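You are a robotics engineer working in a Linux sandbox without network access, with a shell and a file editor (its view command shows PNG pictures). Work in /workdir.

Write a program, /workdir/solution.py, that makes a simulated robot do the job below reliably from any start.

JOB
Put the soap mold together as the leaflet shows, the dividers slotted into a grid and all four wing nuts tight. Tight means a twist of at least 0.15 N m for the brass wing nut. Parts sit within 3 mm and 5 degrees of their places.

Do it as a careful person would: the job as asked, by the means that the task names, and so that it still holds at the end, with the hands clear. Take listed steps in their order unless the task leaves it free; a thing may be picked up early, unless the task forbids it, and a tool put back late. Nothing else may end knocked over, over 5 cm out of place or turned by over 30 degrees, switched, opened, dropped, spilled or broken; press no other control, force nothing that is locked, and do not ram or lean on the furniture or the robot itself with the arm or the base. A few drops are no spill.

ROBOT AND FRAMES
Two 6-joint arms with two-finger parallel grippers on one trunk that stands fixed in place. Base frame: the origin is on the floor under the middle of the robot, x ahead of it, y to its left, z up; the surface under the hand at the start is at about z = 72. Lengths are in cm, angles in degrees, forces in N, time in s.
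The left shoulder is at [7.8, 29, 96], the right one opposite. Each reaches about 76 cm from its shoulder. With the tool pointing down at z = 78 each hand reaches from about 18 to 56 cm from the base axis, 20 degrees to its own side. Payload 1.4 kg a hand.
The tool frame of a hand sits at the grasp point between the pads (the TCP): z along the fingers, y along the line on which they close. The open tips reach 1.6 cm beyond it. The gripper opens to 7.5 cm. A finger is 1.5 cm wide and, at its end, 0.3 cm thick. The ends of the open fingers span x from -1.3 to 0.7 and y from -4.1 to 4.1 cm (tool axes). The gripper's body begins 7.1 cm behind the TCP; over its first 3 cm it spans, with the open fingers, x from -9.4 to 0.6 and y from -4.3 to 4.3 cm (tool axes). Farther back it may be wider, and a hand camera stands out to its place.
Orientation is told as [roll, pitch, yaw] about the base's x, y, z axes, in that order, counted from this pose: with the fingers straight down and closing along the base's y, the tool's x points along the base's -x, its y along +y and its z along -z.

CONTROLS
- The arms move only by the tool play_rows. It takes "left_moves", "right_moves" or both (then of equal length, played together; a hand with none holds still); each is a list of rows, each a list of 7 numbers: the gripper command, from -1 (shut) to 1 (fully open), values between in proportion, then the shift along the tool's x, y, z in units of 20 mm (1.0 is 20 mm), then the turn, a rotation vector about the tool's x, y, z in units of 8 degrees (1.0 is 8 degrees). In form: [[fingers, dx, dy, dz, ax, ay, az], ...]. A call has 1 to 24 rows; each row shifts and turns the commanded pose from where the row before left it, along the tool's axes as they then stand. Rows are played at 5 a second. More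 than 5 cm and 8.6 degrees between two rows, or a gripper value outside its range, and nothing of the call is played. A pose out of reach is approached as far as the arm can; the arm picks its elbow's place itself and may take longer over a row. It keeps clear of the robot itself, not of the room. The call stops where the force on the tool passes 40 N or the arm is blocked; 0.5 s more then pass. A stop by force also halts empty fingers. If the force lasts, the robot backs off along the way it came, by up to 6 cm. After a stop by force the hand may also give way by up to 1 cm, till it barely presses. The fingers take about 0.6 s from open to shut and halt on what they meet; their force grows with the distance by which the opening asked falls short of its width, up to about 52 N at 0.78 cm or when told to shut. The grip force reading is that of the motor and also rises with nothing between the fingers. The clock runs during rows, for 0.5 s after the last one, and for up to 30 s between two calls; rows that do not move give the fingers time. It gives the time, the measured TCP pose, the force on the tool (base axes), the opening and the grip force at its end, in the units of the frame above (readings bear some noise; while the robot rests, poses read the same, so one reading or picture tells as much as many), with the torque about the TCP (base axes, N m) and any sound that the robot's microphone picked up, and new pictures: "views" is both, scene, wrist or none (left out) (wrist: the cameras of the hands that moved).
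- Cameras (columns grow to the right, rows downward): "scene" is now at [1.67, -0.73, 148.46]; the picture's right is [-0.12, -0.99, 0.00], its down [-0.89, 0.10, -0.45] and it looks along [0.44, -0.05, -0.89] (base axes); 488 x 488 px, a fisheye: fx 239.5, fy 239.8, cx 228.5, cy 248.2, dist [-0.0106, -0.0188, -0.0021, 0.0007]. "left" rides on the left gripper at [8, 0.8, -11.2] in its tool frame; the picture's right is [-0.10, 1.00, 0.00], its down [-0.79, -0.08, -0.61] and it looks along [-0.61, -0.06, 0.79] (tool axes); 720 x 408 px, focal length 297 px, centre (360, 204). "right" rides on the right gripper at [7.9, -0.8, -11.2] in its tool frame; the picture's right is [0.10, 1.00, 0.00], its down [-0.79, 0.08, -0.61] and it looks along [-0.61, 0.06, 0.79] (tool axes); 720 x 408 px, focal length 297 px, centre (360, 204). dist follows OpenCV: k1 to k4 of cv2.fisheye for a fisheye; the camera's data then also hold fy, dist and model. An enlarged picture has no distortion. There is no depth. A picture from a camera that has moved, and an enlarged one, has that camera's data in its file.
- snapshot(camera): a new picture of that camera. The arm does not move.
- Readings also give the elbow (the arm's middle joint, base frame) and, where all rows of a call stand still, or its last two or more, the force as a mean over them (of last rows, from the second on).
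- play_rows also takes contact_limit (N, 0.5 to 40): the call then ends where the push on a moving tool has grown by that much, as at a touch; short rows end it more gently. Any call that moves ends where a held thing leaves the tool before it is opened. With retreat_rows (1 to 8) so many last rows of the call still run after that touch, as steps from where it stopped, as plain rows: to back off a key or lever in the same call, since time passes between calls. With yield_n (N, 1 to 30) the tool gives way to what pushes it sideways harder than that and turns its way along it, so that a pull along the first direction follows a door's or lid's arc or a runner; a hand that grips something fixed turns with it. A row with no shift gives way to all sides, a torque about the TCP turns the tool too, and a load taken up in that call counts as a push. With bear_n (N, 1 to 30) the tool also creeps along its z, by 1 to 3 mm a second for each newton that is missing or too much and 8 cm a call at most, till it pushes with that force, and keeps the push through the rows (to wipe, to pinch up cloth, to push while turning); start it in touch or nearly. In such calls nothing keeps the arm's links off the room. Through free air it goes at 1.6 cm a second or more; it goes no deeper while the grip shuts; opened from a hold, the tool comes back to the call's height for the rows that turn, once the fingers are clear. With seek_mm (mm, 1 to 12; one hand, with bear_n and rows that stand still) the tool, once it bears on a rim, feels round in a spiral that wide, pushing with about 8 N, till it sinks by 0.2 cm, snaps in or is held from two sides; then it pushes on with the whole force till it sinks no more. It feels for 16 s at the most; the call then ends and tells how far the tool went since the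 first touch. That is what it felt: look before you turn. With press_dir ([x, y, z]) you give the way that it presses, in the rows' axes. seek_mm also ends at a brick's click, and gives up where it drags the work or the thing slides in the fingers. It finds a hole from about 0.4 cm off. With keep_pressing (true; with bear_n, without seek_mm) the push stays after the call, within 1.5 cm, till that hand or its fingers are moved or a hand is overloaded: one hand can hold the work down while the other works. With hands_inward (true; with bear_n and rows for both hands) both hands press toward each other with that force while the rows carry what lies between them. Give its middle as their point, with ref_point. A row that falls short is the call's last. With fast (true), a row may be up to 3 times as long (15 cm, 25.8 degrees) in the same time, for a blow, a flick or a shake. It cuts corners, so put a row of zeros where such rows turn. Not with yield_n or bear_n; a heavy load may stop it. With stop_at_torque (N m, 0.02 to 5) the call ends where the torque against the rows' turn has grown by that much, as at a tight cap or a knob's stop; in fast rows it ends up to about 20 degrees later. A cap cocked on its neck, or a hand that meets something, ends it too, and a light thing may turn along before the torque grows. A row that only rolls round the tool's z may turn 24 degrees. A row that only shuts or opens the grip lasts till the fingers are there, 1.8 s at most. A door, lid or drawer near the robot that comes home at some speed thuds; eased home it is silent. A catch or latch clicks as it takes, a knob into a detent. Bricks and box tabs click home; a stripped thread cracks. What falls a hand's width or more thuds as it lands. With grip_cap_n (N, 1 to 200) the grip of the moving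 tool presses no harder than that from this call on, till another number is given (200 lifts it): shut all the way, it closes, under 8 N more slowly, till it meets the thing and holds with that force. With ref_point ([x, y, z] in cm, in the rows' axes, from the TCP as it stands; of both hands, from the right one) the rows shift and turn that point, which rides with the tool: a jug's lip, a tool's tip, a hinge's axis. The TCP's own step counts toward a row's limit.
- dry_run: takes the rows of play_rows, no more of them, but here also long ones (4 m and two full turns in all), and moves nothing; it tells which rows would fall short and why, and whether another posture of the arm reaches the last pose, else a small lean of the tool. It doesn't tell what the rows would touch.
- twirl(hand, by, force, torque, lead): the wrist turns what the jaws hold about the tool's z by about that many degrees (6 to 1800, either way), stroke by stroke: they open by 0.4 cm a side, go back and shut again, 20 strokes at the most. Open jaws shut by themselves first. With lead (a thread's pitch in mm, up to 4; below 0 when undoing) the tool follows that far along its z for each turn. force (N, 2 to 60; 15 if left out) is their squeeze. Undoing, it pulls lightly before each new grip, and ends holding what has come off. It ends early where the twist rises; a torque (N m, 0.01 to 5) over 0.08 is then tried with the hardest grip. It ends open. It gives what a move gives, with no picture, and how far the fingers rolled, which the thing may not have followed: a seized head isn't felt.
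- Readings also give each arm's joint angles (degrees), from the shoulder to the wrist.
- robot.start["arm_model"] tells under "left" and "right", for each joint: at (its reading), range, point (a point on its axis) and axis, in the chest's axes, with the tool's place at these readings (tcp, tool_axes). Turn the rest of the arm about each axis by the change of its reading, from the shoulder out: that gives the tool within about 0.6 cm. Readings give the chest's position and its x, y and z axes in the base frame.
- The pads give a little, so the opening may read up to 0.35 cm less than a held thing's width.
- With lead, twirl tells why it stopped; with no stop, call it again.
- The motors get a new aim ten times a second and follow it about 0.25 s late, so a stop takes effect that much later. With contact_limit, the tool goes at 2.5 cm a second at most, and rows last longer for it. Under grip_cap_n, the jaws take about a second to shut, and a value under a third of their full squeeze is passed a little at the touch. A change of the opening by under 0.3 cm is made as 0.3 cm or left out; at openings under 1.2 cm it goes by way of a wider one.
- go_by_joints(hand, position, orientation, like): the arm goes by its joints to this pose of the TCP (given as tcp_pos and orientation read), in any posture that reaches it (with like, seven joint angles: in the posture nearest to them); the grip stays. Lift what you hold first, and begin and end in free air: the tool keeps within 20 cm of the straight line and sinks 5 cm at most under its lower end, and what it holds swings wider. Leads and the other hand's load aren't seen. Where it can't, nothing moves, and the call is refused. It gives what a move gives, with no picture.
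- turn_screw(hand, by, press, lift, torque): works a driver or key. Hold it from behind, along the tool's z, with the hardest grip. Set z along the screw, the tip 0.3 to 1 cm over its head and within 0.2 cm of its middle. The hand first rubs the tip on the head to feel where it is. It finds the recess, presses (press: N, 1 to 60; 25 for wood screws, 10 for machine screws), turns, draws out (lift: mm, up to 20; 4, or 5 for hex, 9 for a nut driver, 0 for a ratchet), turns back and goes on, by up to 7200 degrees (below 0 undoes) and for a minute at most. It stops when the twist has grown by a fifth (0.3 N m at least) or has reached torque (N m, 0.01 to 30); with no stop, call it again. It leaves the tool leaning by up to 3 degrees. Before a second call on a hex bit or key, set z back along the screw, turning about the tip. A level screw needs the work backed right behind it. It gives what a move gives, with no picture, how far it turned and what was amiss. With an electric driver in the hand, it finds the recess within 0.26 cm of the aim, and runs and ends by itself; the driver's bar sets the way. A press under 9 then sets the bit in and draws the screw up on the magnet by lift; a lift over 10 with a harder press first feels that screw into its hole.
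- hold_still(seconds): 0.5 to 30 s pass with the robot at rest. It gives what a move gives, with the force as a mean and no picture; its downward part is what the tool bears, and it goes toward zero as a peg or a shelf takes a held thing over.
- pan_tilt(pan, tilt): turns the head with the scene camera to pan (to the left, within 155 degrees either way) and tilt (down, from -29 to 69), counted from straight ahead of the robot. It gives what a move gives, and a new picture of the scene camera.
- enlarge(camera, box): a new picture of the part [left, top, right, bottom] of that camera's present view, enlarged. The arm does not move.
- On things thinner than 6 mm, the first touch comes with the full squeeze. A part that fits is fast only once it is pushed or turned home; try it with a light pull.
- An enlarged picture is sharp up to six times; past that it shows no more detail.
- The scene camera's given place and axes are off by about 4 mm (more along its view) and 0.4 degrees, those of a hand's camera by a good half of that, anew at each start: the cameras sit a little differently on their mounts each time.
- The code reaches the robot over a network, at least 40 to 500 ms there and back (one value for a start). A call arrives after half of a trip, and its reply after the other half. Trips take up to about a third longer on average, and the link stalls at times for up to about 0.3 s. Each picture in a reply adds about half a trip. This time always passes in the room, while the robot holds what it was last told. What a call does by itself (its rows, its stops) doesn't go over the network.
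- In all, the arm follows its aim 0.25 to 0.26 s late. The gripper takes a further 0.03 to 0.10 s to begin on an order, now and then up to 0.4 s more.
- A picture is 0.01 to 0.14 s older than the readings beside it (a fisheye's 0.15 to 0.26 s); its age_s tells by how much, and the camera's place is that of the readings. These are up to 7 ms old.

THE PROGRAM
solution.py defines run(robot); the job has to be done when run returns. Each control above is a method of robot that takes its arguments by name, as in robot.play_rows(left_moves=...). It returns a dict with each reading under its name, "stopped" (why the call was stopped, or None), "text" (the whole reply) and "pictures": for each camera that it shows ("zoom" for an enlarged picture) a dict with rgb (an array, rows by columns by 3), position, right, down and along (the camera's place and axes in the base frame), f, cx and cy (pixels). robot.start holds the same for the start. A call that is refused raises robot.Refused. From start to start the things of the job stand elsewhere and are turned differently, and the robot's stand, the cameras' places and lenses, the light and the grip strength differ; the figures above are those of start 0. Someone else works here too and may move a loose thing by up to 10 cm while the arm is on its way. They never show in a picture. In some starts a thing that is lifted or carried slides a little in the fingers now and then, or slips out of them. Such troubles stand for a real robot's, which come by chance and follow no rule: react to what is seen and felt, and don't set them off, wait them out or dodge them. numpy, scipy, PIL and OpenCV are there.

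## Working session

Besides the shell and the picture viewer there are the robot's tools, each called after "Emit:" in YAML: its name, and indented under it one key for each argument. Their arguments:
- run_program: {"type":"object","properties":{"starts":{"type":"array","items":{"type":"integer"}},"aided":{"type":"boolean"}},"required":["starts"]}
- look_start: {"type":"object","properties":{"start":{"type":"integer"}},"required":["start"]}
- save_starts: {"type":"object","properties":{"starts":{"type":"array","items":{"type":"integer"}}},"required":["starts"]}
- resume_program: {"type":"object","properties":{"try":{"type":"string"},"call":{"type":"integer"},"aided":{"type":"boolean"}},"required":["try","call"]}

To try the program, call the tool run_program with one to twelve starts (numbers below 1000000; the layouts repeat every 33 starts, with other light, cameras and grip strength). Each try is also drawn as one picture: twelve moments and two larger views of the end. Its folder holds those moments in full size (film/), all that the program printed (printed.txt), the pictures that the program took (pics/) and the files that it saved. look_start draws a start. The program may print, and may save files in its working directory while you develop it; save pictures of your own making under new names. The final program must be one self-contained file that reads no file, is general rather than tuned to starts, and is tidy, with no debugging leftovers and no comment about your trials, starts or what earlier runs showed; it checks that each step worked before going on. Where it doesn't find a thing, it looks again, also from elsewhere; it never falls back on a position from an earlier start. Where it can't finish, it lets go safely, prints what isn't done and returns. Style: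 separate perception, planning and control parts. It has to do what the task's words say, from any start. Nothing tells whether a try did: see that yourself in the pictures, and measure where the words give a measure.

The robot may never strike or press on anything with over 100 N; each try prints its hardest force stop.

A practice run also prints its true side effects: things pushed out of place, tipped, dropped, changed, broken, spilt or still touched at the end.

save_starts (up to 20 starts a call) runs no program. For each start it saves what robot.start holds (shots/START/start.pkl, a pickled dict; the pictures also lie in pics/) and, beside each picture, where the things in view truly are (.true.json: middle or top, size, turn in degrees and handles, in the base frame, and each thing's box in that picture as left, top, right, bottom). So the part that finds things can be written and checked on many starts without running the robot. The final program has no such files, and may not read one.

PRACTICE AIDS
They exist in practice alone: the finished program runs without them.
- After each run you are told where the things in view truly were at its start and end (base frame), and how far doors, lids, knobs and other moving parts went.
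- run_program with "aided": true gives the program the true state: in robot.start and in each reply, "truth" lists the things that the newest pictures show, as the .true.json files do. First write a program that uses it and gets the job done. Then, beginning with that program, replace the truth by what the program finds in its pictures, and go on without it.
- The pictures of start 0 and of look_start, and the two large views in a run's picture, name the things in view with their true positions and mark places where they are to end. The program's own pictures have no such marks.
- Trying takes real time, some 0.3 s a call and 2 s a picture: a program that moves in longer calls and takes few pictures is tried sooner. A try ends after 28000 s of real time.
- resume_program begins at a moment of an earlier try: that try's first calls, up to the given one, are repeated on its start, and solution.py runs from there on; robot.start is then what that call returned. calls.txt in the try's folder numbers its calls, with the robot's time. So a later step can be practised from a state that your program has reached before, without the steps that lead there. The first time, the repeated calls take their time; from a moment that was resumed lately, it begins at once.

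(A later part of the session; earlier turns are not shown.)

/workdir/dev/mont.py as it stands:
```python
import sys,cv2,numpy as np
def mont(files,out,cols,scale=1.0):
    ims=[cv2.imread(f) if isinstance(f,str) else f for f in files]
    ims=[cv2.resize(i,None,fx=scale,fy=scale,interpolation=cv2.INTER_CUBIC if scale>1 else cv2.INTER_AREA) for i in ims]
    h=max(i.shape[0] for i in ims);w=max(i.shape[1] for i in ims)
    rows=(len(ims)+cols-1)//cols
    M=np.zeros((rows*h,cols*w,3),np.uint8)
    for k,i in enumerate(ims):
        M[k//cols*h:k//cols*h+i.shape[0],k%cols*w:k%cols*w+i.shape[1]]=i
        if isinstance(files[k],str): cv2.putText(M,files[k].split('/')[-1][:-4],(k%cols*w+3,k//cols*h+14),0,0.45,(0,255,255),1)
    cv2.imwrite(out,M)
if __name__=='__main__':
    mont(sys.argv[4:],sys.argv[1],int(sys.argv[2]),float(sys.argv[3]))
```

```bash
cd /workdir; cat dev/src/c_vision.py dev/lib.py dev/explib.py dev/kin.py
```

```text
# ======================================================================================
# Perception: fitting the models' edges to pictures
# ======================================================================================

# A material's look on an upward face: log brightness, log(red / green), log(blue / green).
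LOOKS = np.array([
    [4.35, -0.32, 0.22],   # TABLE
    [4.90, 0.30, -0.52],   # PINE
    [4.35, 0.40, -0.50],   # OAK
    [3.95, 0.28, -0.40],   # RACK
    [3.65, 0.22, -0.08],   # DARK
    [5.05, 0.03, -0.02],   # SHEET
    [5.20, 0.02, -0.02],   # WHITE
    [4.70, -0.40, -0.25],  # GREEN
    [4.15, 0.38, -0.62],   # BRASS
    [4.30, 0.03, 0.00],    # STEEL
    [3.20, 0.15, -0.15],   # HOLE
    [4.00, 0.00, 0.05],    # ROBOT
    [4.30, 0.00, 0.00],    # UNKNOWN
])
SIDE_SHADE = 0.45            # how much darker an upright face is
BRIGHTNESS_WEIGHT = 0.4


def told_pose(picture):
    axes = np.column_stack([picture["right"], picture["down"], picture["along"]])
    return frame(picture["position"], Rotation.from_matrix(axes).as_matrix())


class View:
    """One picture with its camera. The pose's columns are the picture's right, down and along."""

    def __init__(self, picture, pose=None, blockers=()):
        self.rgb = picture["rgb"].astype(np.float32)
        self.told = told_pose(picture)
        self.pose = self.told.copy() if pose is None else pose
        self.f, self.centre = picture["f"], np.array([picture["cx"], picture["cy"]]) - 0.5
        self.size = np.array(self.rgb.shape[1::-1])
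        self._blockers = [(b.shape, inverse(self.pose) @ b.pose) for b in blockers]
        logs = np.log(cv2.GaussianBlur(self.rgb, (0, 0), 0.7) + 12)
        self.looks = np.dstack([logs.mean(2), logs[..., 0] - logs[..., 1], logs[..., 2] - logs[..., 1]])

    @property
    def eye(self):
        return self.pose[:3, 3]

    @property
    def blockers(self):
        """The robot's own parts, which keep their place in the picture."""
        return [Body("robot", self.pose @ pose, shape) for shape, pose in self._blockers]

    def project(self, points):
        """Pixels and depths of points."""
        local = (points - self.eye) @ self.pose[:3, :3]
        depth = local[..., 2]
        return self.centre + self.f * local[..., :2] / np.maximum(depth, 1e-3)[..., None], depth

    def rays(self, pixels):
        """Directions through pixels, scaled to a depth of one."""
        plane = (np.asarray(pixels, float) - self.centre) / self.f
        return np.concatenate([plane, np.ones_like(plane[..., :1])], -1) @ self.pose[:3, :3].T

    def on_level(self, pixels, z):
        rays = self.rays(pixels)
        return self.eye + rays * ((z - self.eye[2]) / rays[..., 2])[..., None]

    def inside(self, pixels, margin=0):
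        return ((pixels >= margin) & (pixels <= self.size - 1 - margin)).all(-1)

    def sample(self, image, pixels):
        grid = pixels.reshape(len(pixels), -1, 2).astype(np.float32)
        values = cv2.remap(image, grid, None, cv2.INTER_LINEAR, borderMode=cv2.BORDER_REPLICATE)
        return values.reshape(pixels.shape[:-1] + image.shape[2:])

    def covers(self, corners, pixels):
        """Which pixels lie within the picture of these corners' bounds."""
        spots, depth = self.project(corners)
        if depth.min() < 0.5:
            return np.full(len(pixels), depth.max() > 0.5)
        return ((pixels >= spots.min(0)) & (pixels <= spots.max(0))).all(1)

    def cast(self, pixels, bodies):
        """What each pixel should show: depth, number of the body (-1 for none), material, normal."""
        rays = self.rays(pixels)
        downward = rays[:, 2] < -0.05
        depth = np.where(downward, (TABLE_Z - self.eye[2]) / np.minimum(rays[:, 2], -0.05), 1e4)
        spot = self.eye + rays * depth[:, None]
        on_table = downward & (spot[:, 0] > 12) & (spot[:, 0] < 90) & (np.abs(spot[:, 1]) < 70)
        material = np.where(on_table, TABLE, UNKNOWN)
        owner, normal = np.full(len(pixels), -1), np.tile(Z, (len(pixels), 1))
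        for number, body in enumerate(bodies):
            near = np.nonzero(self.covers(apply(body.pose, body.shape.corners), pixels))[0]
            if not len(near):
                continue
            eye, local = apply(inverse(body.pose), self.eye), rays[near] @ body.pose[:3, :3]
            for solid in body.shape.solids:
                some = np.nonzero(self.covers(apply(body.pose, solid.corners), pixels[near]))[0]
                if not len(some):
                    continue
                rate = local[some] @ solid.planes[:, :3].T
                rate[np.abs(rate) < 1e-9] = 1e-9
                cross = -(solid.planes[:, :3] @ eye + solid.planes[:, 3]) / rate
                entries = np.where(rate < 0, cross, -np.inf)
                entry, leave = entries.max(1), np.where(rate > 0, cross, np.inf).min(1)
                hit = (entry < leave) & (entry > 0) & (entry < depth[near[some]] - 1e-6)
                index = near[some[hit]]
                depth[index], owner[index], material[index] = entry[hit], number, solid.material
                normal[index] = solid.planes[entries[hit].argmax(1), :3] @ body.pose[:3, :3].T
        return depth, owner, material, normal


class Freedom:
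    """A way in which bodies or views may be off together: spread holds one-sigma twists as columns."""

    def __init__(self, movers, pivot, spread):
        self.movers, self.pivot, self.spread = list(movers), np.array(pivot, float), spread
        self.state = np.zeros(spread.shape[1])

    def step(self, change):
        twist = self.spread @ change
        for mover in self.movers:
            mover.pose = twisted(mover.pose, twist, self.pivot)
        self.pivot = self.pivot + twist[:3]
        self.state = self.state + change


def spread_of(shift, degrees, axes=np.eye(3)):
    """One-sigma twists: shifts along the axes and turns about them; zeros are left out."""
    spread = np.zeros((6, 6))
    spread[:3, :3] = axes * np.broadcast_to(shift, 3)
    spread[3:, 3:] = axes * np.broadcast_to(degrees, 3) * DEG
    return spread[:, np.abs(spread).sum(0) > 0]


def sliding(bodies, shift, degrees):
    """The freedom of things that stand on the table."""
    return Freedom(bodies, np.mean([b.position for b in bodies], 0),
                   spread_of((shift, shift, 0), (0, 0, degrees)))


class Edges:
    """The model edges that one view should show, and how well each offset across them fits."""

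    def __init__(self, view, targets, scenery, gap):
        self.view = view
        bodies = list(targets) + [b for b in scenery if b not in targets] + view.blockers
        found = [self._facing(body, gap) for body in targets]
        self.owner = np.concatenate([np.full(len(f[0]), i) for i, f in enumerate(found)])
        self.points, self.pixels, self.across, self.depth = (np.concatenate(c) for c in zip(*found))
        count = len(self.owner)
        probes = np.concatenate([self.pixels + side * self.across for side in (-1.2, 1.2, -0.05, 0.05)])
        depth, owner, material, normal = (a.reshape(4, count, *a.shape[1:]) for a in view.cast(probes, bodies))
        hidden = depth[2:].min(0) < self.depth - 0.12
        same = (material[0] == material[1]) & ((normal[0] * normal[1]).sum(1) > 0.9) \
            & (np.abs(depth[0] - depth[1]) < 0.3 + 6 * self.depth / view.f)
        keep = ~hidden & ~same & (owner[:2] == self.owner).any(0) & (material[:2] != ROBOT).all(0)
        self.materials = material[:2]
        self.expected = LOOKS[material[:2]]
        self.expected[..., 0] -= SIDE_SHADE * (1 - np.clip(normal[:2, :, 2], 0, 1))
        self.materials, self.expected = self.materials[:, keep], self.expected[:, keep]
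        for name in ("owner", "points", "pixels", "across", "depth"):
            setattr(self, name, getattr(self, name)[keep])

    def _facing(self, body, gap):
        """Points on a body's outline and on its creases that face the camera, about gap pixels apart."""
        shape, view = body.shape, self.view
        sight = apply(inverse(body.pose), view.eye) - shape.points
        front1, front2 = (sight * shape.normals1).sum(1) > 0, (sight * shape.normals2).sum(1) > 0
        keep = np.nonzero((front1 != front2) | (front1 & shape.crease))[0]
        points = apply(body.pose, shape.points[keep])
        pixels, depth = view.project(points)
        along = (view.project(points + 0.01 * shape.tangents[keep] @ body.pose[:3, :3].T)[0] - pixels) / 0.01
        apart = np.linalg.norm(along, axis=1) * shape.spacing[keep]
        good = (depth > 2) & view.inside(pixels, 4) & (shape.rank[keep] < apart / gap) & (apart > 0.3)
        return points[good], pixels[good], unit(along[good])[:, ::-1] * (1, -1), depth[good]

    def rates(self, targets, freedom):
        """Pixels by which each point moves across its edge for one sigma of a freedom."""
        view = self.view
        sign = np.array([body in freedom.movers for body in targets], float)[self.owner] \
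            - (view in freedom.movers)
        back = -(self.across * (self.pixels - view.centre)).sum(1) / view.f
        pull = np.column_stack([self.across, back]) @ view.pose[:3, :3].T * (view.f / self.depth)[:, None]
        return np.hstack([pull, np.cross(self.points - freedom.pivot, pull)]) @ freedom.spread * sign[:, None]

    def _profile(self, image, offsets):
        line = self.pixels[:, None] + self.across[:, None] * offsets[..., None]
        along = self.across[:, None, ::-1] * (1.2, -1.2)
        return sum(self.view.sample(image, line + k * along) for k in (-1, 0, 1)) / 3

    def scores(self, reach):
        """For whole-pixel offsets within reach: how much the picture there looks like this edge."""
        looks = self._profile(self.view.looks, np.arange(-reach - 2.0, reach + 3)[None])
        sides = np.stack([looks[:, :-4] + looks[:, 1:-3], looks[:, 3:-1] + looks[:, 4:]]) / 2
        weights = np.array([BRIGHTNESS_WEIGHT, 1, 1])
        step = (sides[1] - sides[0]) * weights
        wanted = ((self.expected[1] - self.expected[0]) * weights)[:, None]
        size = np.linalg.norm(wanted, axis=2)
        known = self.materials != UNKNOWN
        signed = known.all(0)[:, None] & (size > 0.1)
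        contrast = np.where(signed, (step * wanted).sum(2) / np.maximum(size, 0.1),
                            0.6 * np.linalg.norm(step, axis=2))
        contrast = np.maximum(contrast, 0)
        strength = contrast ** 2 / (contrast ** 2 + (0.3 * np.clip(size, 0.15, 0.8)) ** 2)
        slack = 0.17 + 0.15 * size + 0.15 * np.isin(self.materials, (STEEL, WHITE, HOLE))[..., None]
        miss = ((sides[..., 1:] - self.expected[:, :, None, 1:]) ** 2).sum(3) / slack ** 2
        self.contrast = contrast
        return strength * np.exp(-0.5 * (miss * known[..., None]).sum(0))

    def sharpen(self, offsets):
        """Moves whole-pixel offsets onto the steepest change of colour."""
        steps = np.arange(-3, 3.01, 0.5)
        colours = self._profile(self.view.rgb, offsets[:, None] + steps)
        way = unit(colours[:, 9:11].mean(1) - colours[:, 2:4].mean(1))
        slope = np.maximum(np.einsum("nsc,nc->ns", colours[:, 2:] - colours[:, :-2], way), 0)
        slope = np.maximum(slope - 0.3 * slope[:, 3:8].max(1, keepdims=True), 0) + 1e-6
        centre = np.zeros(len(offsets))
        for _ in range(3):
            weight = slope * np.exp(-0.5 * ((steps[1:-1] - centre[:, None]) / 1.3) ** 2)
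            centre = (weight * steps[1:-1]).sum(1) / weight.sum(1)
        return offsets + centre


class Match:
    """The outcome of a fit: how well each body's edges are borne out, and what doubt is left."""

    def __init__(self, targets, owner, agreement, freedoms, covariance):
        self.targets, self.owner, self.agreement = targets, owner, agreement
        self.freedoms, self.covariance = freedoms, covariance

    def _of(self, bodies):
        return self.agreement[np.isin(self.owner, [self.targets.index(b) for b in bodies or self.targets])]

    def quality(self, *bodies):
        values = self._of(bodies)
        return float(values.sum() / (len(values) + 3))

    def support(self, *bodies):
        return float(self._of(bodies).sum())

    def doubt(self, mover, point, against=None):
        """The standard deviation of a mover's point along x, y and z, against another mover's."""
        rates = np.hstack([
            (f.spread[:3] + np.cross(f.spread[3:].T, point - f.pivot).T)
            * ((mover in f.movers) - (against in f.movers)) for f in self.freedoms])
        return np.sqrt(np.diag(rates @ self.covariance @ rates.T))


def search_freedoms(scores, rates, state, reach, random):
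    """The step that puts most edge points on likely edges, by a narrowing random search."""
    if len(scores) > 500:
        some = random.choice(len(scores), 500, replace=False)
        scores, rates = scores[some], rates[some]
    rows = np.arange(len(scores)) * scores.shape[1]
    mean, root = -state, np.eye(len(state))
    for _ in range(9):
        blur = max(0.3 * np.median(np.linalg.norm(rates @ root, axis=1)), 0.8)
        field = ndimage.gaussian_filter1d(ndimage.maximum_filter1d(scores, 2 * int(blur / 2) + 1, axis=1),
                                          blur * 0.7, axis=1, mode="constant")
        field[:, [0, -1]] = field.mean(1, keepdims=True)
        steps = mean + random.standard_normal((700, len(state))) @ root.T
        offsets = np.clip(np.rint(steps @ rates.T + reach), 0, 2 * reach).astype(np.intp)
        worth = field.ravel()[offsets + rows].mean(1) - 0.002 * ((steps + state) ** 2).sum(1)
        best = steps[np.argsort(-worth)[:35]]
        mean = best[:12].mean(0)
        root = np.linalg.cholesky(0.75 * (best - mean).T @ (best - mean) / 35 + 0.25 * root @ root.T
                                  + 1e-9 * np.eye(len(state)))
    return mean


def fit(views, targets, freedoms, scenery=(), searches=1, gap=6.0):
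    """Moves bodies and views within their freedoms till the targets' edges lie on the pictures' edges."""
    random = np.random.default_rng(1)
    splits = np.cumsum([len(f.state) for f in freedoms])[:-1]
    match = Match(targets, np.zeros(0, int), np.zeros(0), freedoms, np.eye(sum(len(f.state) for f in freedoms)))
    for stage in range(searches + 2):
        seen = [e for e in (Edges(view, targets, scenery, gap) for view in views) if len(e.owner)]
        if not seen:
            break
        state = np.concatenate([f.state for f in freedoms])
        rates = np.vstack([np.hstack([e.rates(targets, f) for f in freedoms]) for e in seen])
        reach = 5
        if stage < searches:
            reach = int(np.clip(2.5 * np.percentile(np.linalg.norm(rates, axis=1), 80) + 3, 6, 70))
        scores = np.vstack([e.scores(reach) for e in seen])
        step = search_freedoms(scores, rates, state, reach, random) if stage < searches else 0 * state
        contrast = np.vstack([e.contrast for e in seen])
        peaks = scores * (contrast >= ndimage.maximum_filter1d(contrast, 3, axis=1))
        bounds = np.cumsum([len(e.owner) for e in seen])[:-1]
        for width in (2.5, 1.5, 1.0) if stage <= searches else (1.2, 0.8):
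            apart = np.arange(-reach, reach + 1) - (rates @ step)[:, None]
            pick = (peaks / (1 + (apart / width) ** 2)).argmax(1)
            worth = peaks[np.arange(len(pick)), pick]
            offsets = np.concatenate([e.sharpen(o) for e, o in zip(seen, np.split(pick - reach, bounds))])
            for _ in range(4):
                agreement = worth / (1 + ((offsets - rates @ step) / width) ** 2) ** 2
                information = rates.T @ (rates * agreement[:, None]) + np.eye(len(state))
                step = np.linalg.solve(information, rates.T @ (agreement * offsets) - state)
        for freedom, change in zip(freedoms, np.split(step, splits)):
            freedom.step(change)
        agreement = worth / (1 + ((offsets - rates @ step) / 1.3) ** 4)
        match = Match(targets, np.concatenate([e.owner for e in seen]), agreement, freedoms,
                      np.linalg.inv(information))
    return match


import glob,pickle,json,sys,time,os
_src=''.join(open(f).read() for f in sorted(glob.glob('/workdir/dev/src/*.py')))
open('/tmp/_built.py','w').write(_src)
exec(compile(_src,'/tmp/_built.py','exec'))
np.set_printoptions(precision=2,suppress=True,linewidth=200)
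KIND={'long mold wall':'long wall','short mold wall':'short wall','dark clamp bar':'bar','long white divider':'white divider','short green divider':'green divider'}
def nut_lying(c,yaw):
    ax=np.array([np.cos(yaw),np.sin(yaw),0]); return frame(np.array([c[0],c[1],72.75])-0.95*ax,np.column_stack([np.cross(Z,ax),Z,ax]))
def truth_bodies(T):
    out=[]
    for t in T:
        c=t['centre'];y=t['yaw']*DEG
        if t['name'] in KIND: out.append(Body(KIND[t['name']],flat(*c,y)))
        elif 'nut' in t['name']: out.append(Body('nut',nut_lying(c,y+np.pi/2)))
        elif 'base' in t['name']: out.append(Body('base',flat(c[0],c[1],72,y+np.pi/2)))
        elif 'narrow' in t['name']: out.append(Body('white rack',flat(c[0],c[1],72,y+np.pi/2)))
        elif 'wide' in t['name']: out.append(Body('green rack',flat(c[0],c[1],72,y+np.pi/2)))
    return out
def overlay(view,targets,scenery=(),k=2,gap=4.0,score=True):
    im=cv2.resize(view.rgb.astype(np.uint8)[...,::-1],None,fx=k,fy=k,interpolation=cv2.INTER_CUBIC)
    e=Edges(view,targets,scenery,gap)
    if len(e.owner):
        s=e.scores(1).max(1)
        for p,q in zip(e.pixels,s):
            c=tuple(int(v) for v in np.rint(((p+.5)*k-.5)*16))
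            cv2.circle(im,c,14 if k>1 else 8,(0,int(255*min(1,q*2)),int(255*min(1,2-2*q))) if score else (255,0,255),-1,cv2.LINE_AA,4)
    return im
sys.path.insert(0,'/workdir/dev')
from mont import mont
def start0():
    L=pickle.load(open('/workdir/runs/008_start0/log.pkl','rb'))
    B=[b for b in truth_bodies(L[0][2]['truth'])]
    return B+[Body('base',flat(55,-2,72)),Body('white rack',flat(49.5,31.6,72,2*DEG)),Body('green rack',flat(46.2,-27.2,72,5*DEG))]

def read_tool(r,h): return frame(r[h+'_tcp_pos'],tool_rotation(r[h+'_orientation']))
def wrist_view(r,h,key=None):
    return View(r['pictures'][key or h],blockers=gripper_bodies(read_tool(r,h),r[h+'_grip_width']))
def tw(a,b): return twist_between(a,b)*[1,1,1,57.3,57.3,57.3]
import numpy as np, pickle, time
from scipy.spatial.transform import Rotation as Rot
R0=np.diag([-1.,1.,-1.])
def rpy2R(o): return Rot.from_euler('xyz',o,degrees=True).as_matrix()@R0
def R2rpy(R): return Rot.from_matrix(R@R0.T).as_euler('xyz',degrees=True)
class X:
    def __init__(s,robot):
        s.r=robot; s.last=robot.start; s.log=[]; s.g={'left':1.,'right':1.}; s.n=0
        s.log.append(('start',{},{k:v for k,v in robot.start.items() if k!='pictures'}))
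    def call(s,name,**kw):
        r=getattr(s.r,name)(**kw)
        if name!='dry_run': s.n+=1
        if 'left_tcp_pos' in r: s.last=r
        s.log.append((name,kw,r)); return r
    def pose(s,h): return np.array(s.last[h+'_tcp_pos']),rpy2R(s.last[h+'_orientation'])
    def show(s,h,tag=''):
        r=s.last
        print(s.n,tag,'t',r['time'],'p',r[h+'_tcp_pos'],'o',r[h+'_orientation'],'F',r[h+'_ft_force'],'T',r[h+'_ft_torque'],'w',r[h+'_grip_width'],r[h+'_gripper_force'],'q',r[h+'_joint angles'],r['stopped'] or '')
    def rows(s,h,p0,Ra,p1,Rb,step=2.5,ang=7):
        rv=Rot.from_matrix(Ra.T@Rb).as_rotvec()
        n=max(1,int(np.ceil(max(np.linalg.norm(p1-p0)/step,np.degrees(np.linalg.norm(rv))/ang))))
        out=[];R=Ra
        for i in range(n):
            out.append([s.g[h],*(R.T@(p1-p0)/n/2),*(np.degrees(rv)/n/8)])
            R=R@Rot.from_rotvec(rv/n).as_matrix()
        return [[float(v) for v in r] for r in out]
    def move(s,h,p,R=None,step=2.5,**kw):
        p0,Ra=s.pose(h)
        if R is None:R=Ra
        elif np.ndim(R)==1:R=rpy2R(R)
        rows=s.rows(h,p0,Ra,np.array(p,float),R,step)
        for i in range(0,len(rows),24):
            r=s.call('play_rows',**{h+'_moves':rows[i:i+24]},**kw)
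            if r['stopped']:break
        return r
    def grip(s,h,g,**kw):
        s.g[h]=g
        return s.call('play_rows',**{h+'_moves':[[g,0,0,0,0,0,0]]*2},**kw)
    def save(s): pickle.dump(s.log,open('log.pkl','wb'))
class Y(X):
    """keeps the commanded pose"""
    def __init__(s,robot):
        super().__init__(robot); s.cmd={h:s.pose(h) for h in('left','right')}
    def move(s,h,p,R=None,step=2.5,**kw):
        p0,Ra=s.cmd[h]
        if R is None:R=Ra
        elif np.ndim(R)==1:R=rpy2R(R)
        rows=s.rows(h,p0,Ra,np.array(p,float),R,step)
        for i in range(0,len(rows),24):
            r=s.call('play_rows',**{h+'_moves':rows[i:i+24]},**kw)
            if r['stopped']:s.cmd[h]=s.pose(h);return r
        s.cmd[h]=(np.array(p,float),R)
        return r
    def joints(s,h,p,o,**kw):
        if np.ndim(o)==2:o=R2rpy(o)
        r=s.call('go_by_joints',hand=h,position=[float(v) for v in p],orientation=[float(v) for v in o],**kw); s.cmd[h]=(np.array(p,float),rpy2R(o)); return r
    def truth(s,name):
        return [t for t in s.last.get('truth',[]) if name in t['name']]
CAMP={'left':np.array([8,.8,-11.2]),'right':np.array([7.9,-.8,-11.2])}
CAMR={'left':np.array([[-.098,.995,0],[-.79,-.078,-.609],[-.606,-.06,.793]]),'right':np.array([[.098,.995,0],[-.79,.078,-.609],[-.606,.06,.793]])}
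def pix(x,h,P):
    p,R=x.pose(h); c=CAMR[h]@(R.T@(np.array(P)-p)-CAMP[h])
    return 360+297.3*c[0]/c[2],204+297.3*c[1]/c[2]
def zoom(x,h,P,k=4):
    u,v=pix(x,h,P); w,hh=360/k,204/k
    u=min(max(u,w),720-w);v=min(max(v,hh),408-hh)
    return x.call('enlarge',camera=h,box=[int(u-w),int(v-hh),int(u+w),int(v+hh)])
def aim(h,P,o,d,row=90,col=360):
    R=rpy2R(o); ray=CAMR[h].T@np.array([(col-360)/297.3,(row-204)/297.3,1]); ray/=np.linalg.norm(ray)
    return np.array(P)-R@(CAMP[h]+ray*d)
import numpy as np
from scipy.spatial.transform import Rotation as Rot
R0=np.diag([-1.,1.,-1.])
def rpy2R(o): return Rot.from_euler('xyz',o,degrees=True).as_matrix()@R0
def R2rpy(R): return Rot.from_matrix(R@R0.T).as_euler('xyz',degrees=True)
class Kin:
    def __init__(s,m,chest=(0,0,96)):
        s.at=np.array(m['at']); s.rng=np.array(m['range']); s.pt=np.array(m['point'])+chest; s.ax=np.array(m['axis'])
        s.tcp=np.array(m['tcp'])+chest; s.R=np.array(m['tool_axes']).T
        s.act=[0,1,3,4,5,6]
    def fk(s,q):
        R=np.eye(3);t=np.zeros(3);P=[];A=[]
        for i in s.act:
            a=s.ax[i]/np.linalg.norm(s.ax[i])
            P.append(R@s.pt[i]+t);A.append(R@a)
            Ri=Rot.from_rotvec(a*np.radians(q[i]-s.at[i])).as_matrix()
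            t=R@(s.pt[i]-Ri@s.pt[i])+t;R=R@Ri
        return R@s.tcp+t,R@s.R,np.array(P),np.array(A)
    def ik(s,p,R,q0=None):
        q=np.array(s.at if q0 is None else q0,float)
        for it in range(100):
            pp,RR,P,A=s.fk(q)
            e=np.r_[p-pp,20*Rot.from_matrix(R@RR.T).as_rotvec()]
            if np.linalg.norm(e)<1e-3:break
            J=np.vstack([np.cross(A,pp-P).T,20*A.T])
            d=np.linalg.solve(J.T@J+0.5*np.eye(6),J.T@e)
            d*=min(1,0.3/np.abs(d).max())
            q[s.act]+=np.degrees(d)
            q=np.clip(q,s.rng[:,0],s.rng[:,1])
        return q,np.linalg.norm(e)
```

View /workdir/start0/pics/000_scene.png

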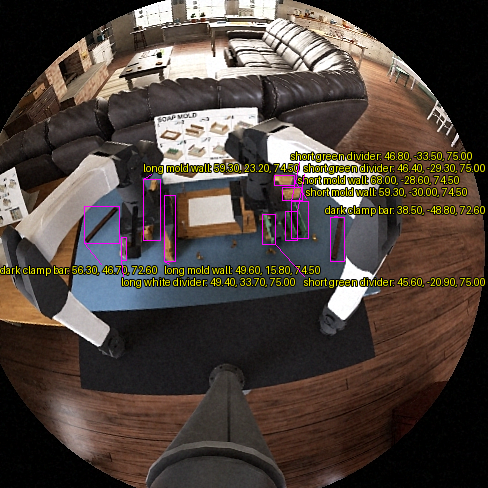

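```bash
cd /workdir; ls runs/009_start0 runs/009_start0/pics runs/008_start0 runs/008_start0/pics; cat runs/009_start0/printed.txt | head -50; cat dev/e5.py; cat dev/t5.py
```

```text
runs/008_start0:
calls.txt
film
film.png
log.pkl
pics
printed.txt
solution.py

runs/008_start0/pics:
000_left.json
000_left.png
000_right.json
000_right.png
000_scene.json
000_scene.png
003_scene.json
003_scene.png
004_zoom.json
004_zoom.png
005_zoom.json
005_zoom.png
006_zoom.json
006_zoom.png

runs/009_start0:
calls.txt
film
film.png
log.pkl
pics
printed.txt
solution.py

runs/009_start0/pics:
000_left.json
000_left.png
000_right.json
000_right.png
000_scene.json
000_scene.png
003_left.json
003_left.png
004_zoom.json
004_zoom.png
007_left.json
007_left.png
008_zoom.json
008_zoom.png
010_left.json
010_left.png
011_zoom.json
011_zoom.png
014_left.json
014_left.png
015_zoom.json
015_zoom.png
021_left.json
021_left.png
025_left.json
025_left.png
027_right.json
027_right.png
028_zoom.json
028_zoom.png
031_right.json
031_right.png
032_zoom.json
032_zoom.png
036_right.json
036_right.png
037_zoom.json
037_zoom.png
038_zoom.json
038_zoom.png
040_right.json
040_right.png
041_zoom.json
041_zoom.png
042_zoom.json
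042_zoom.png
051_right.json
051_right.png
052_zoom.json
052_zoom.png
056_right.json
056_right.png
057_zoom.json
057_zoom.png
060_right.json
060_right.png
061_zoom.json
061_zoom.png
2 [38.3, 15.8, 77] t 3.7 p [42.11, 15.35, 84.76] o [-0.2, 0.2, 0.2] F [-5.5, 1.3, 0.0] T [0.01, 0.08, 0.03] w 7.5 0.1 q [19.8, 40.1, 0.0, 80.8, 59.2, 89.7, 20.0] 
5 [36.9, 5, 72.7] t 6.0 p [40.79, 4.66, 82.42] o [-0.3, -0.2, -0.2] F [-6.8, 5.1, 0.2] T [-0.03, -0.01, -0.1] w 7.5 0.1 q [32.8, 49.8, 0.0, 69.1, 60.8, 89.8, 32.6] 
8 [46.4, 9.3, 81] t 8.4 p [45.01, 8.68, 88.1] o [-0.3, -29.3, 0.1] F [4.0, -3.6, 1.3] T [0.0, 0.05, 0.05] w 7.5 0.0 q [31.5, 26.2, 0.0, 96.7, 31.4, 104.6, 28.1] 
11 [45, 29.5, 76] t 11.6 p [43.58, 26.08, 85.71] o [-0.6, -29.8, 59.6] F [-2.7, 1.4, -0.2] T [-0.04, 0.02, -0.07] w 7.5 0.1 q [12.3, 21.9, 0.0, 107.4, 39.9, 118.0, 69.0] 
16 pre t 18.9 p [47.01, 15.73, 76.71] o [0.1, -0.5, 0.0] F [-0.3, 0.3, 1.0] T [0.0, 0.02, 0.05] w 4.09 0.0 q [17.5, 56.8, 0.0, 69.4, 53.3, 90.2, 17.5] 
17 grip t 20.2 p [47.08, 15.83, 76.7] o [0.2, -0.7, -0.2] F [0.7, -0.6, 2.4] T [0.04, -0.24, 0.0] w 2.16 51.8 q [17.5, 56.8, 0.0, 69.5, 53.1, 90.4, 17.3] 
19 up t 23.3 p [44.69, 16.3, 88.69] o [1.0, 1.6, -0.1] F [4.4, -0.5, -3.6] T [0.03, 0.04, -0.02] w 2.16 52.0 q [17.8, 45.5, 0.0, 62.7, 73.7, 90.4, 17.7] 
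[{'name': 'long mold wall', 'centre': [47.3, 16.5, 86.3], 'size': [26.8, 2.2, 5.0], 'yaw': 6.0, 'tilt': 2, 'foot_top_z': [83.2, 89.3]}, {'name': 'long mold wall', 'centre': [59.3, 23.2, 74.5], 'size': [26.8, 2.2, 5.0], 'yaw': -4.0, 'tilt': 0, 'foot_top_z': [72.0, 77.0]}]
20 present t 26.0 p [37.96, 10.12, 95.6] o [-62.3, 0.8, 0.2] F [5.4, 0.1, -3.1] T [0.15, 0.05, 0.03] w 2.16 51.9 q [8.0, 21.8, 0.0, 105.5, 38.2, 28.7, 17.3] 
[{'name': 'long mold wall', 'centre': [40.1, 8.5, 95.0], 'size': [26.8, 2.2, 5.0], 'yaw': 1.0, 'tilt': 63, 'foot_top_z': [91.7, 98.4]}, {'name': 'long mold wall', 'centre': [59.3, 23.2, 74.5], 'size': [26.8, 2.2, 5.0], 'yaw': -4.0, 'tilt': 0, 'foot_top_z': [72.0, 77.0]}]
22 [44, -20.9, 75] t 29.6 p [41.56, -26.66, 85.26] o [0.3, -34.6, 69.4] F [-3.8, -0.4, 0.6] T [-0.05, 0.07, -0.08] w 7.5 0.1 q [-3.6, 18.3, 0.0, 114.8, 35.9, 57.0, -69.9] 
25 [59.3, -30, 75] t 33.2 p [55.86, -30.04, 84.85] o [0.0, -30.5, -0.1] F [-4.7, -0.2, 0.3] T [0.02, -0.06, 0.02] w 7.5 0.1 q [-0.1, 37.3, 0.0, 87.8, 24.4, 90.0, 0.0] 
29 see t 38.9 p [32.67, -13.26, 93.03] o [0.2, -50.0, 89.8] F [-1.7, -1.0, 1.2] T [0.04, 0.04, 0.05] w 7.5 0.1 q [14.4, -0.8, 0.0, 123.5, 40.9, 42.0, -68.2] 
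33 present t 42.5 p [34.79, 10.36, 91.69] o [0.2, 0.2, -0.1] F [-4.6, 4.1, -2.1] T [-0.07, 0.07, -0.07] w 2.16 51.8 q [30.7, 26.5, 0.0, 86.2, 67.6, 90.1, 30.6] 
def run(robot):
    x=Y(robot)
    x.joints('right',[25,-35,97],[0,0,0])
    h='left'
    def look(h,P,o,d,k,row=90):
        p=aim(h,P,o,d,row); x.move(h,p,o); x.show(h,str(P)); x.call('snapshot',camera=h); zoom(x,h,P,k)
    look(h,[38.3,15.8,77],[0,0,0],19,3.5,60)
    look(h,[36.9,5,72.7],[0,0,0],21,4,60)
    look(h,[46.4,9.3,81],[0,-30,0],19,4,90)
    look(h,[45,29.5,76],[0,-30,60],22,2.5,90)
    x.move(h,[45,15.8,88],[0,0,0]); x.grip(h,0.1)
    x.move(h,[47,15.8,76],[0,0,0],step=1.5); x.show(h,'pre'); x.grip(h,-1); x.show(h,'grip')
    x.call('snapshot',camera=h)
    x.move(h,[45,15.8,90],[0,0,0],step=1.5); x.show(h,'up');print(x.truth('long mold'))
    x.move(h,[38,10,97],[-65,0,0]); x.show(h,'present');r=x.call('snapshot',camera=h);print(x.truth('long mold'))
    h='right'
    look(h,[44,-20.9,75],[0,-35,70],24,2.5,90)
    look(h,[59.3,-30,75],[0,-30,0],22,2.5,90)
    x.move(h,[30,-25,97],[0,-50,80])
    x.move(h,[33,-13,93],[0,-50,90]);x.show(h,'see');x.call('snapshot',camera=h)
    zoom(x,h,[29.3,6.5,95.5],5); zoom(x,h,[38,10,97],3)
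    x.move('left',[35,10,92],[0,0,0]); x.show('left','present'); x.call('snapshot',camera=h);zoom(x,h,[35,10,93],3);zoom(x,h,[26,10,90],4)
    x.move('left',[47,15.8,84],[0,0,0]);x.move('left',[47,15.8,76],[0,0,0],step=1);x.grip('left',.1);x.move('left',[47,15.8,88],[0,0,0])
    x.move('left',[33,8,93],[0,0,0]);x.grip('left',-1);x.call('snapshot',camera=h);zoom(x,h,[33,8,95],3)
    x.grip('left',0);x.move('left',[33,8,93],[0,0,-50]);x.call('snapshot',camera=h);zoom(x,h,[33,8,95],3)
    x.move('left',[33,8,93],[0,0,85]);x.call('snapshot',camera=h);zoom(x,h,[33,8,95],3)
    x.save()
from lib import *
S={}
def gather(v,T,B,tag):
    e=Edges(v,T,B,5)
    for k,sg in enumerate((-1,1)):
        l=(v.sample(v.looks,e.pixels+sg*e.across)+v.sample(v.looks,e.pixels+2*sg*e.across))/2
        l2=v.sample(v.looks,e.pixels+3*sg*e.across)
        for m,q,x,x2,o in zip(e.materials[k],l,e.expected[k],l2,e.materials[1-k]): S.setdefault((tag,m,x[0]>LOOKS[m][0]-.2),[]).append(np.r_[q,x2])
ims=[]
for i in range(10):
    L=pickle.load(open(f'runs/008_start{i}/log.pkl','rb'))
    B=truth_bodies(L[-1][2]['truth'])
    T=[b for b in B if b.kind not in('nut','white rack','green rack')]
    V=[View(r['pictures']['zoom']) for n,kw,r in L if n=='enlarge']
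    m=fit(V,T,[Freedom(V,V[0].eye,spread_of(.4,.4))],B)
    m=fit(V,T,[Freedom(V,V[0].eye,spread_of(.1,.1))]+[sliding([b],.05,.4) for b in T],B,searches=0)
    print(i,'scene',round(m.quality(),2),tw(V[0].told,V[0].pose))
    for v in V: gather(v,B,B,'scene')
    s=pickle.load(open(f'shots/{i}/start.pkl','rb'))
    for h in('left','right'):
        v=wrist_view(s,h);tool=read_tool(s,h);t=time.time()
        m=fit([v],T,[Freedom([v],tool[:3,3],spread_of(.7,(2,2,4)))],B,searches=3)
        print('   ',h,round(m.quality(),2),round(m.support()),tw(tool,v.pose@inverse(v.told)@tool),np.array(s[h+'_joint angles']),round(time.time()-t,2))
        if m.quality()>.2: gather(v,B,B,'wrist')
        if i<3: ims.append(overlay(v,B,k=1))
mont(ims,'/tmp/m.png',2)
N='TABLE PINE OAK RACK DARK SHEET WHITE GREEN BRASS STEEL HOLE ROBOT UNKNOWN'.split()
for k in sorted(S,key=lambda k:k[1:]):
    a=np.array(S[k]);print(k[0],N[k[1]],k[2],len(a),np.median(a,0),a.std(0)[:3])
```

```bash
cd /workdir; sed -i 's/nut_lying(c,y+np.pi\/2)/nut_lying(c,y-np.pi\/2)/' dev/lib.py; python3 dev/mont.py /tmp/m.png 2 1 runs/009_start0/pics/021_left.png runs/009_start0/pics/025_left.png runs/009_start0/pics/010_left.png runs/009_start0/pics/007_left.png runs/009_start0/pics/027_right.png runs/009_start0/pics/031_right.png; cat dev/mont.py; python3 - <<'E'
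import pickle
s=pickle.load(open('/workdir/shots/0/start.pkl','rb'))
print(s['arm_model'])
print(s.keys())
print({k:v for k,v in s['pictures']['left'].items() if k!='rgb'})
E
```

```text
import sys,cv2,numpy as np
def mont(files,out,cols,scale=1.0):
    ims=[cv2.imread(f) if isinstance(f,str) else f for f in files]
    ims=[cv2.resize(i,None,fx=scale,fy=scale,interpolation=cv2.INTER_CUBIC if scale>1 else cv2.INTER_AREA) for i in ims]
    h=max(i.shape[0] for i in ims);w=max(i.shape[1] for i in ims)
    rows=(len(ims)+cols-1)//cols
    M=np.zeros((rows*h,cols*w,3),np.uint8)
    for k,i in enumerate(ims):
        M[k//cols*h:k//cols*h+i.shape[0],k%cols*w:k%cols*w+i.shape[1]]=i
        if isinstance(files[k],str): cv2.putText(M,files[k].split('/')[-1][:-4],(k%cols*w+3,k//cols*h+14),0,0.45,(0,255,255),1)
    cv2.imwrite(out,M)
if __name__=='__main__':
    mont(sys.argv[4:],sys.argv[1],int(sys.argv[2]),float(sys.argv[3]))
{'left': {'at': [28.65, 11.76, 0.0, 88.99, 79.32, 89.59, 28.61], 'range': [[-148.0, 173.0], [-88.0, 118.0], [0.0, 0.0], [2.0, 175.0], [-88.0, 88.0], [2.0, 178.0], [-118.0, 118.0]], 'point': [[6.0, 30.0, -4.09], [7.75, 29.04, 0.0], [7.75, 29.04, 0.0], [12.48, 26.46, 25.85], [34.58, 14.38, 27.17], [38.04, 12.5, 19.76], [34.56, 14.37, 16.24]], 'axis': [[0.0, 0.0, -1.0], [0.4794, 0.8776, 0.0], [0.0, 0.0, 0.0], [0.4794, 0.8776, 0.0], [0.4794, 0.8776, 0.0], [0.8776, -0.4794, -0.0014], [0.0046, 0.0055, 1.0]], 'slides': [False, False, False, False, False, False, False], 'tcp': [30.1, 14.3, 3.16], 'tool_axes': [[-1.0, 0.0007, 0.0046], [0.0007, 1.0, -0.0055], [-0.0046, -0.0055, -1.0]]}, 'right': {'at': [31.41, 16.21, 0.0, 84.18, 79.32, 89.65, 31.28], 'range': [[-148.0, 173.0], [-88.0, 118.0], [0.0, 0.0], [2.0, 175.0], [-88.0, 88.0], [2.0, 178.0], [-118.0, 118.0]], 'point':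 [[6.0, -30.0, -4.09], [7.71, -28.96, 0.0], [7.71, -28.96, 0.0], [14.0, -25.12, 25.35], [35.49, -11.99, 26.83], [38.89, -9.92, 19.45], [35.52, -11.95, 15.9]], 'axis': [[0.0, 0.0, 1.0], [-0.5211, 0.8535, 0.0], [0.0, 0.0, 0.0], [-0.5211, 0.8535, 0.0], [-0.5211, 0.8535, 0.0], [-0.8535, -0.5211, -0.005], [0.001, 0.0078, -1.0]], 'slides': [False, False, False, False, False, False, False], 'tcp': [31.14, -11.86, 2.8], 'tool_axes': [[-1.0, -0.0022, -0.0011], [-0.0023, 1.0, 0.0078], [0.001, 0.0078, -1.0]]}}
dict_keys(['stopped', 'text', 'time', 'left_tcp_pos', 'left_orientation', 'left_ft_force', 'left_ft_torque', 'left_grip_width', 'left_gripper_force', 'left_joint angles', 'left_elbow', 'right_tcp_pos', 'right_orientation', 'right_ft_force', 'right_ft_torque', 'right_grip_width', 'right_gripper_force', 'right_joint angles', 'right_elbow', 'chest position', 'chest axes', 'head pan, tilt', 'pictures', 'arm_model'])
{'position': array([ 22.17,  15.2 , 110.49]), 'right': array([ 0.0979,  0.9952, -0.0065]), 'down': array([ 0.7896, -0.0737,  0.6093]), 'along': array([ 0.6059, -0.0647, -0.7929]), 'f': 297.3, 'cx': 360.0, 'cy': 204.0, 'age_s': 0.085}
```

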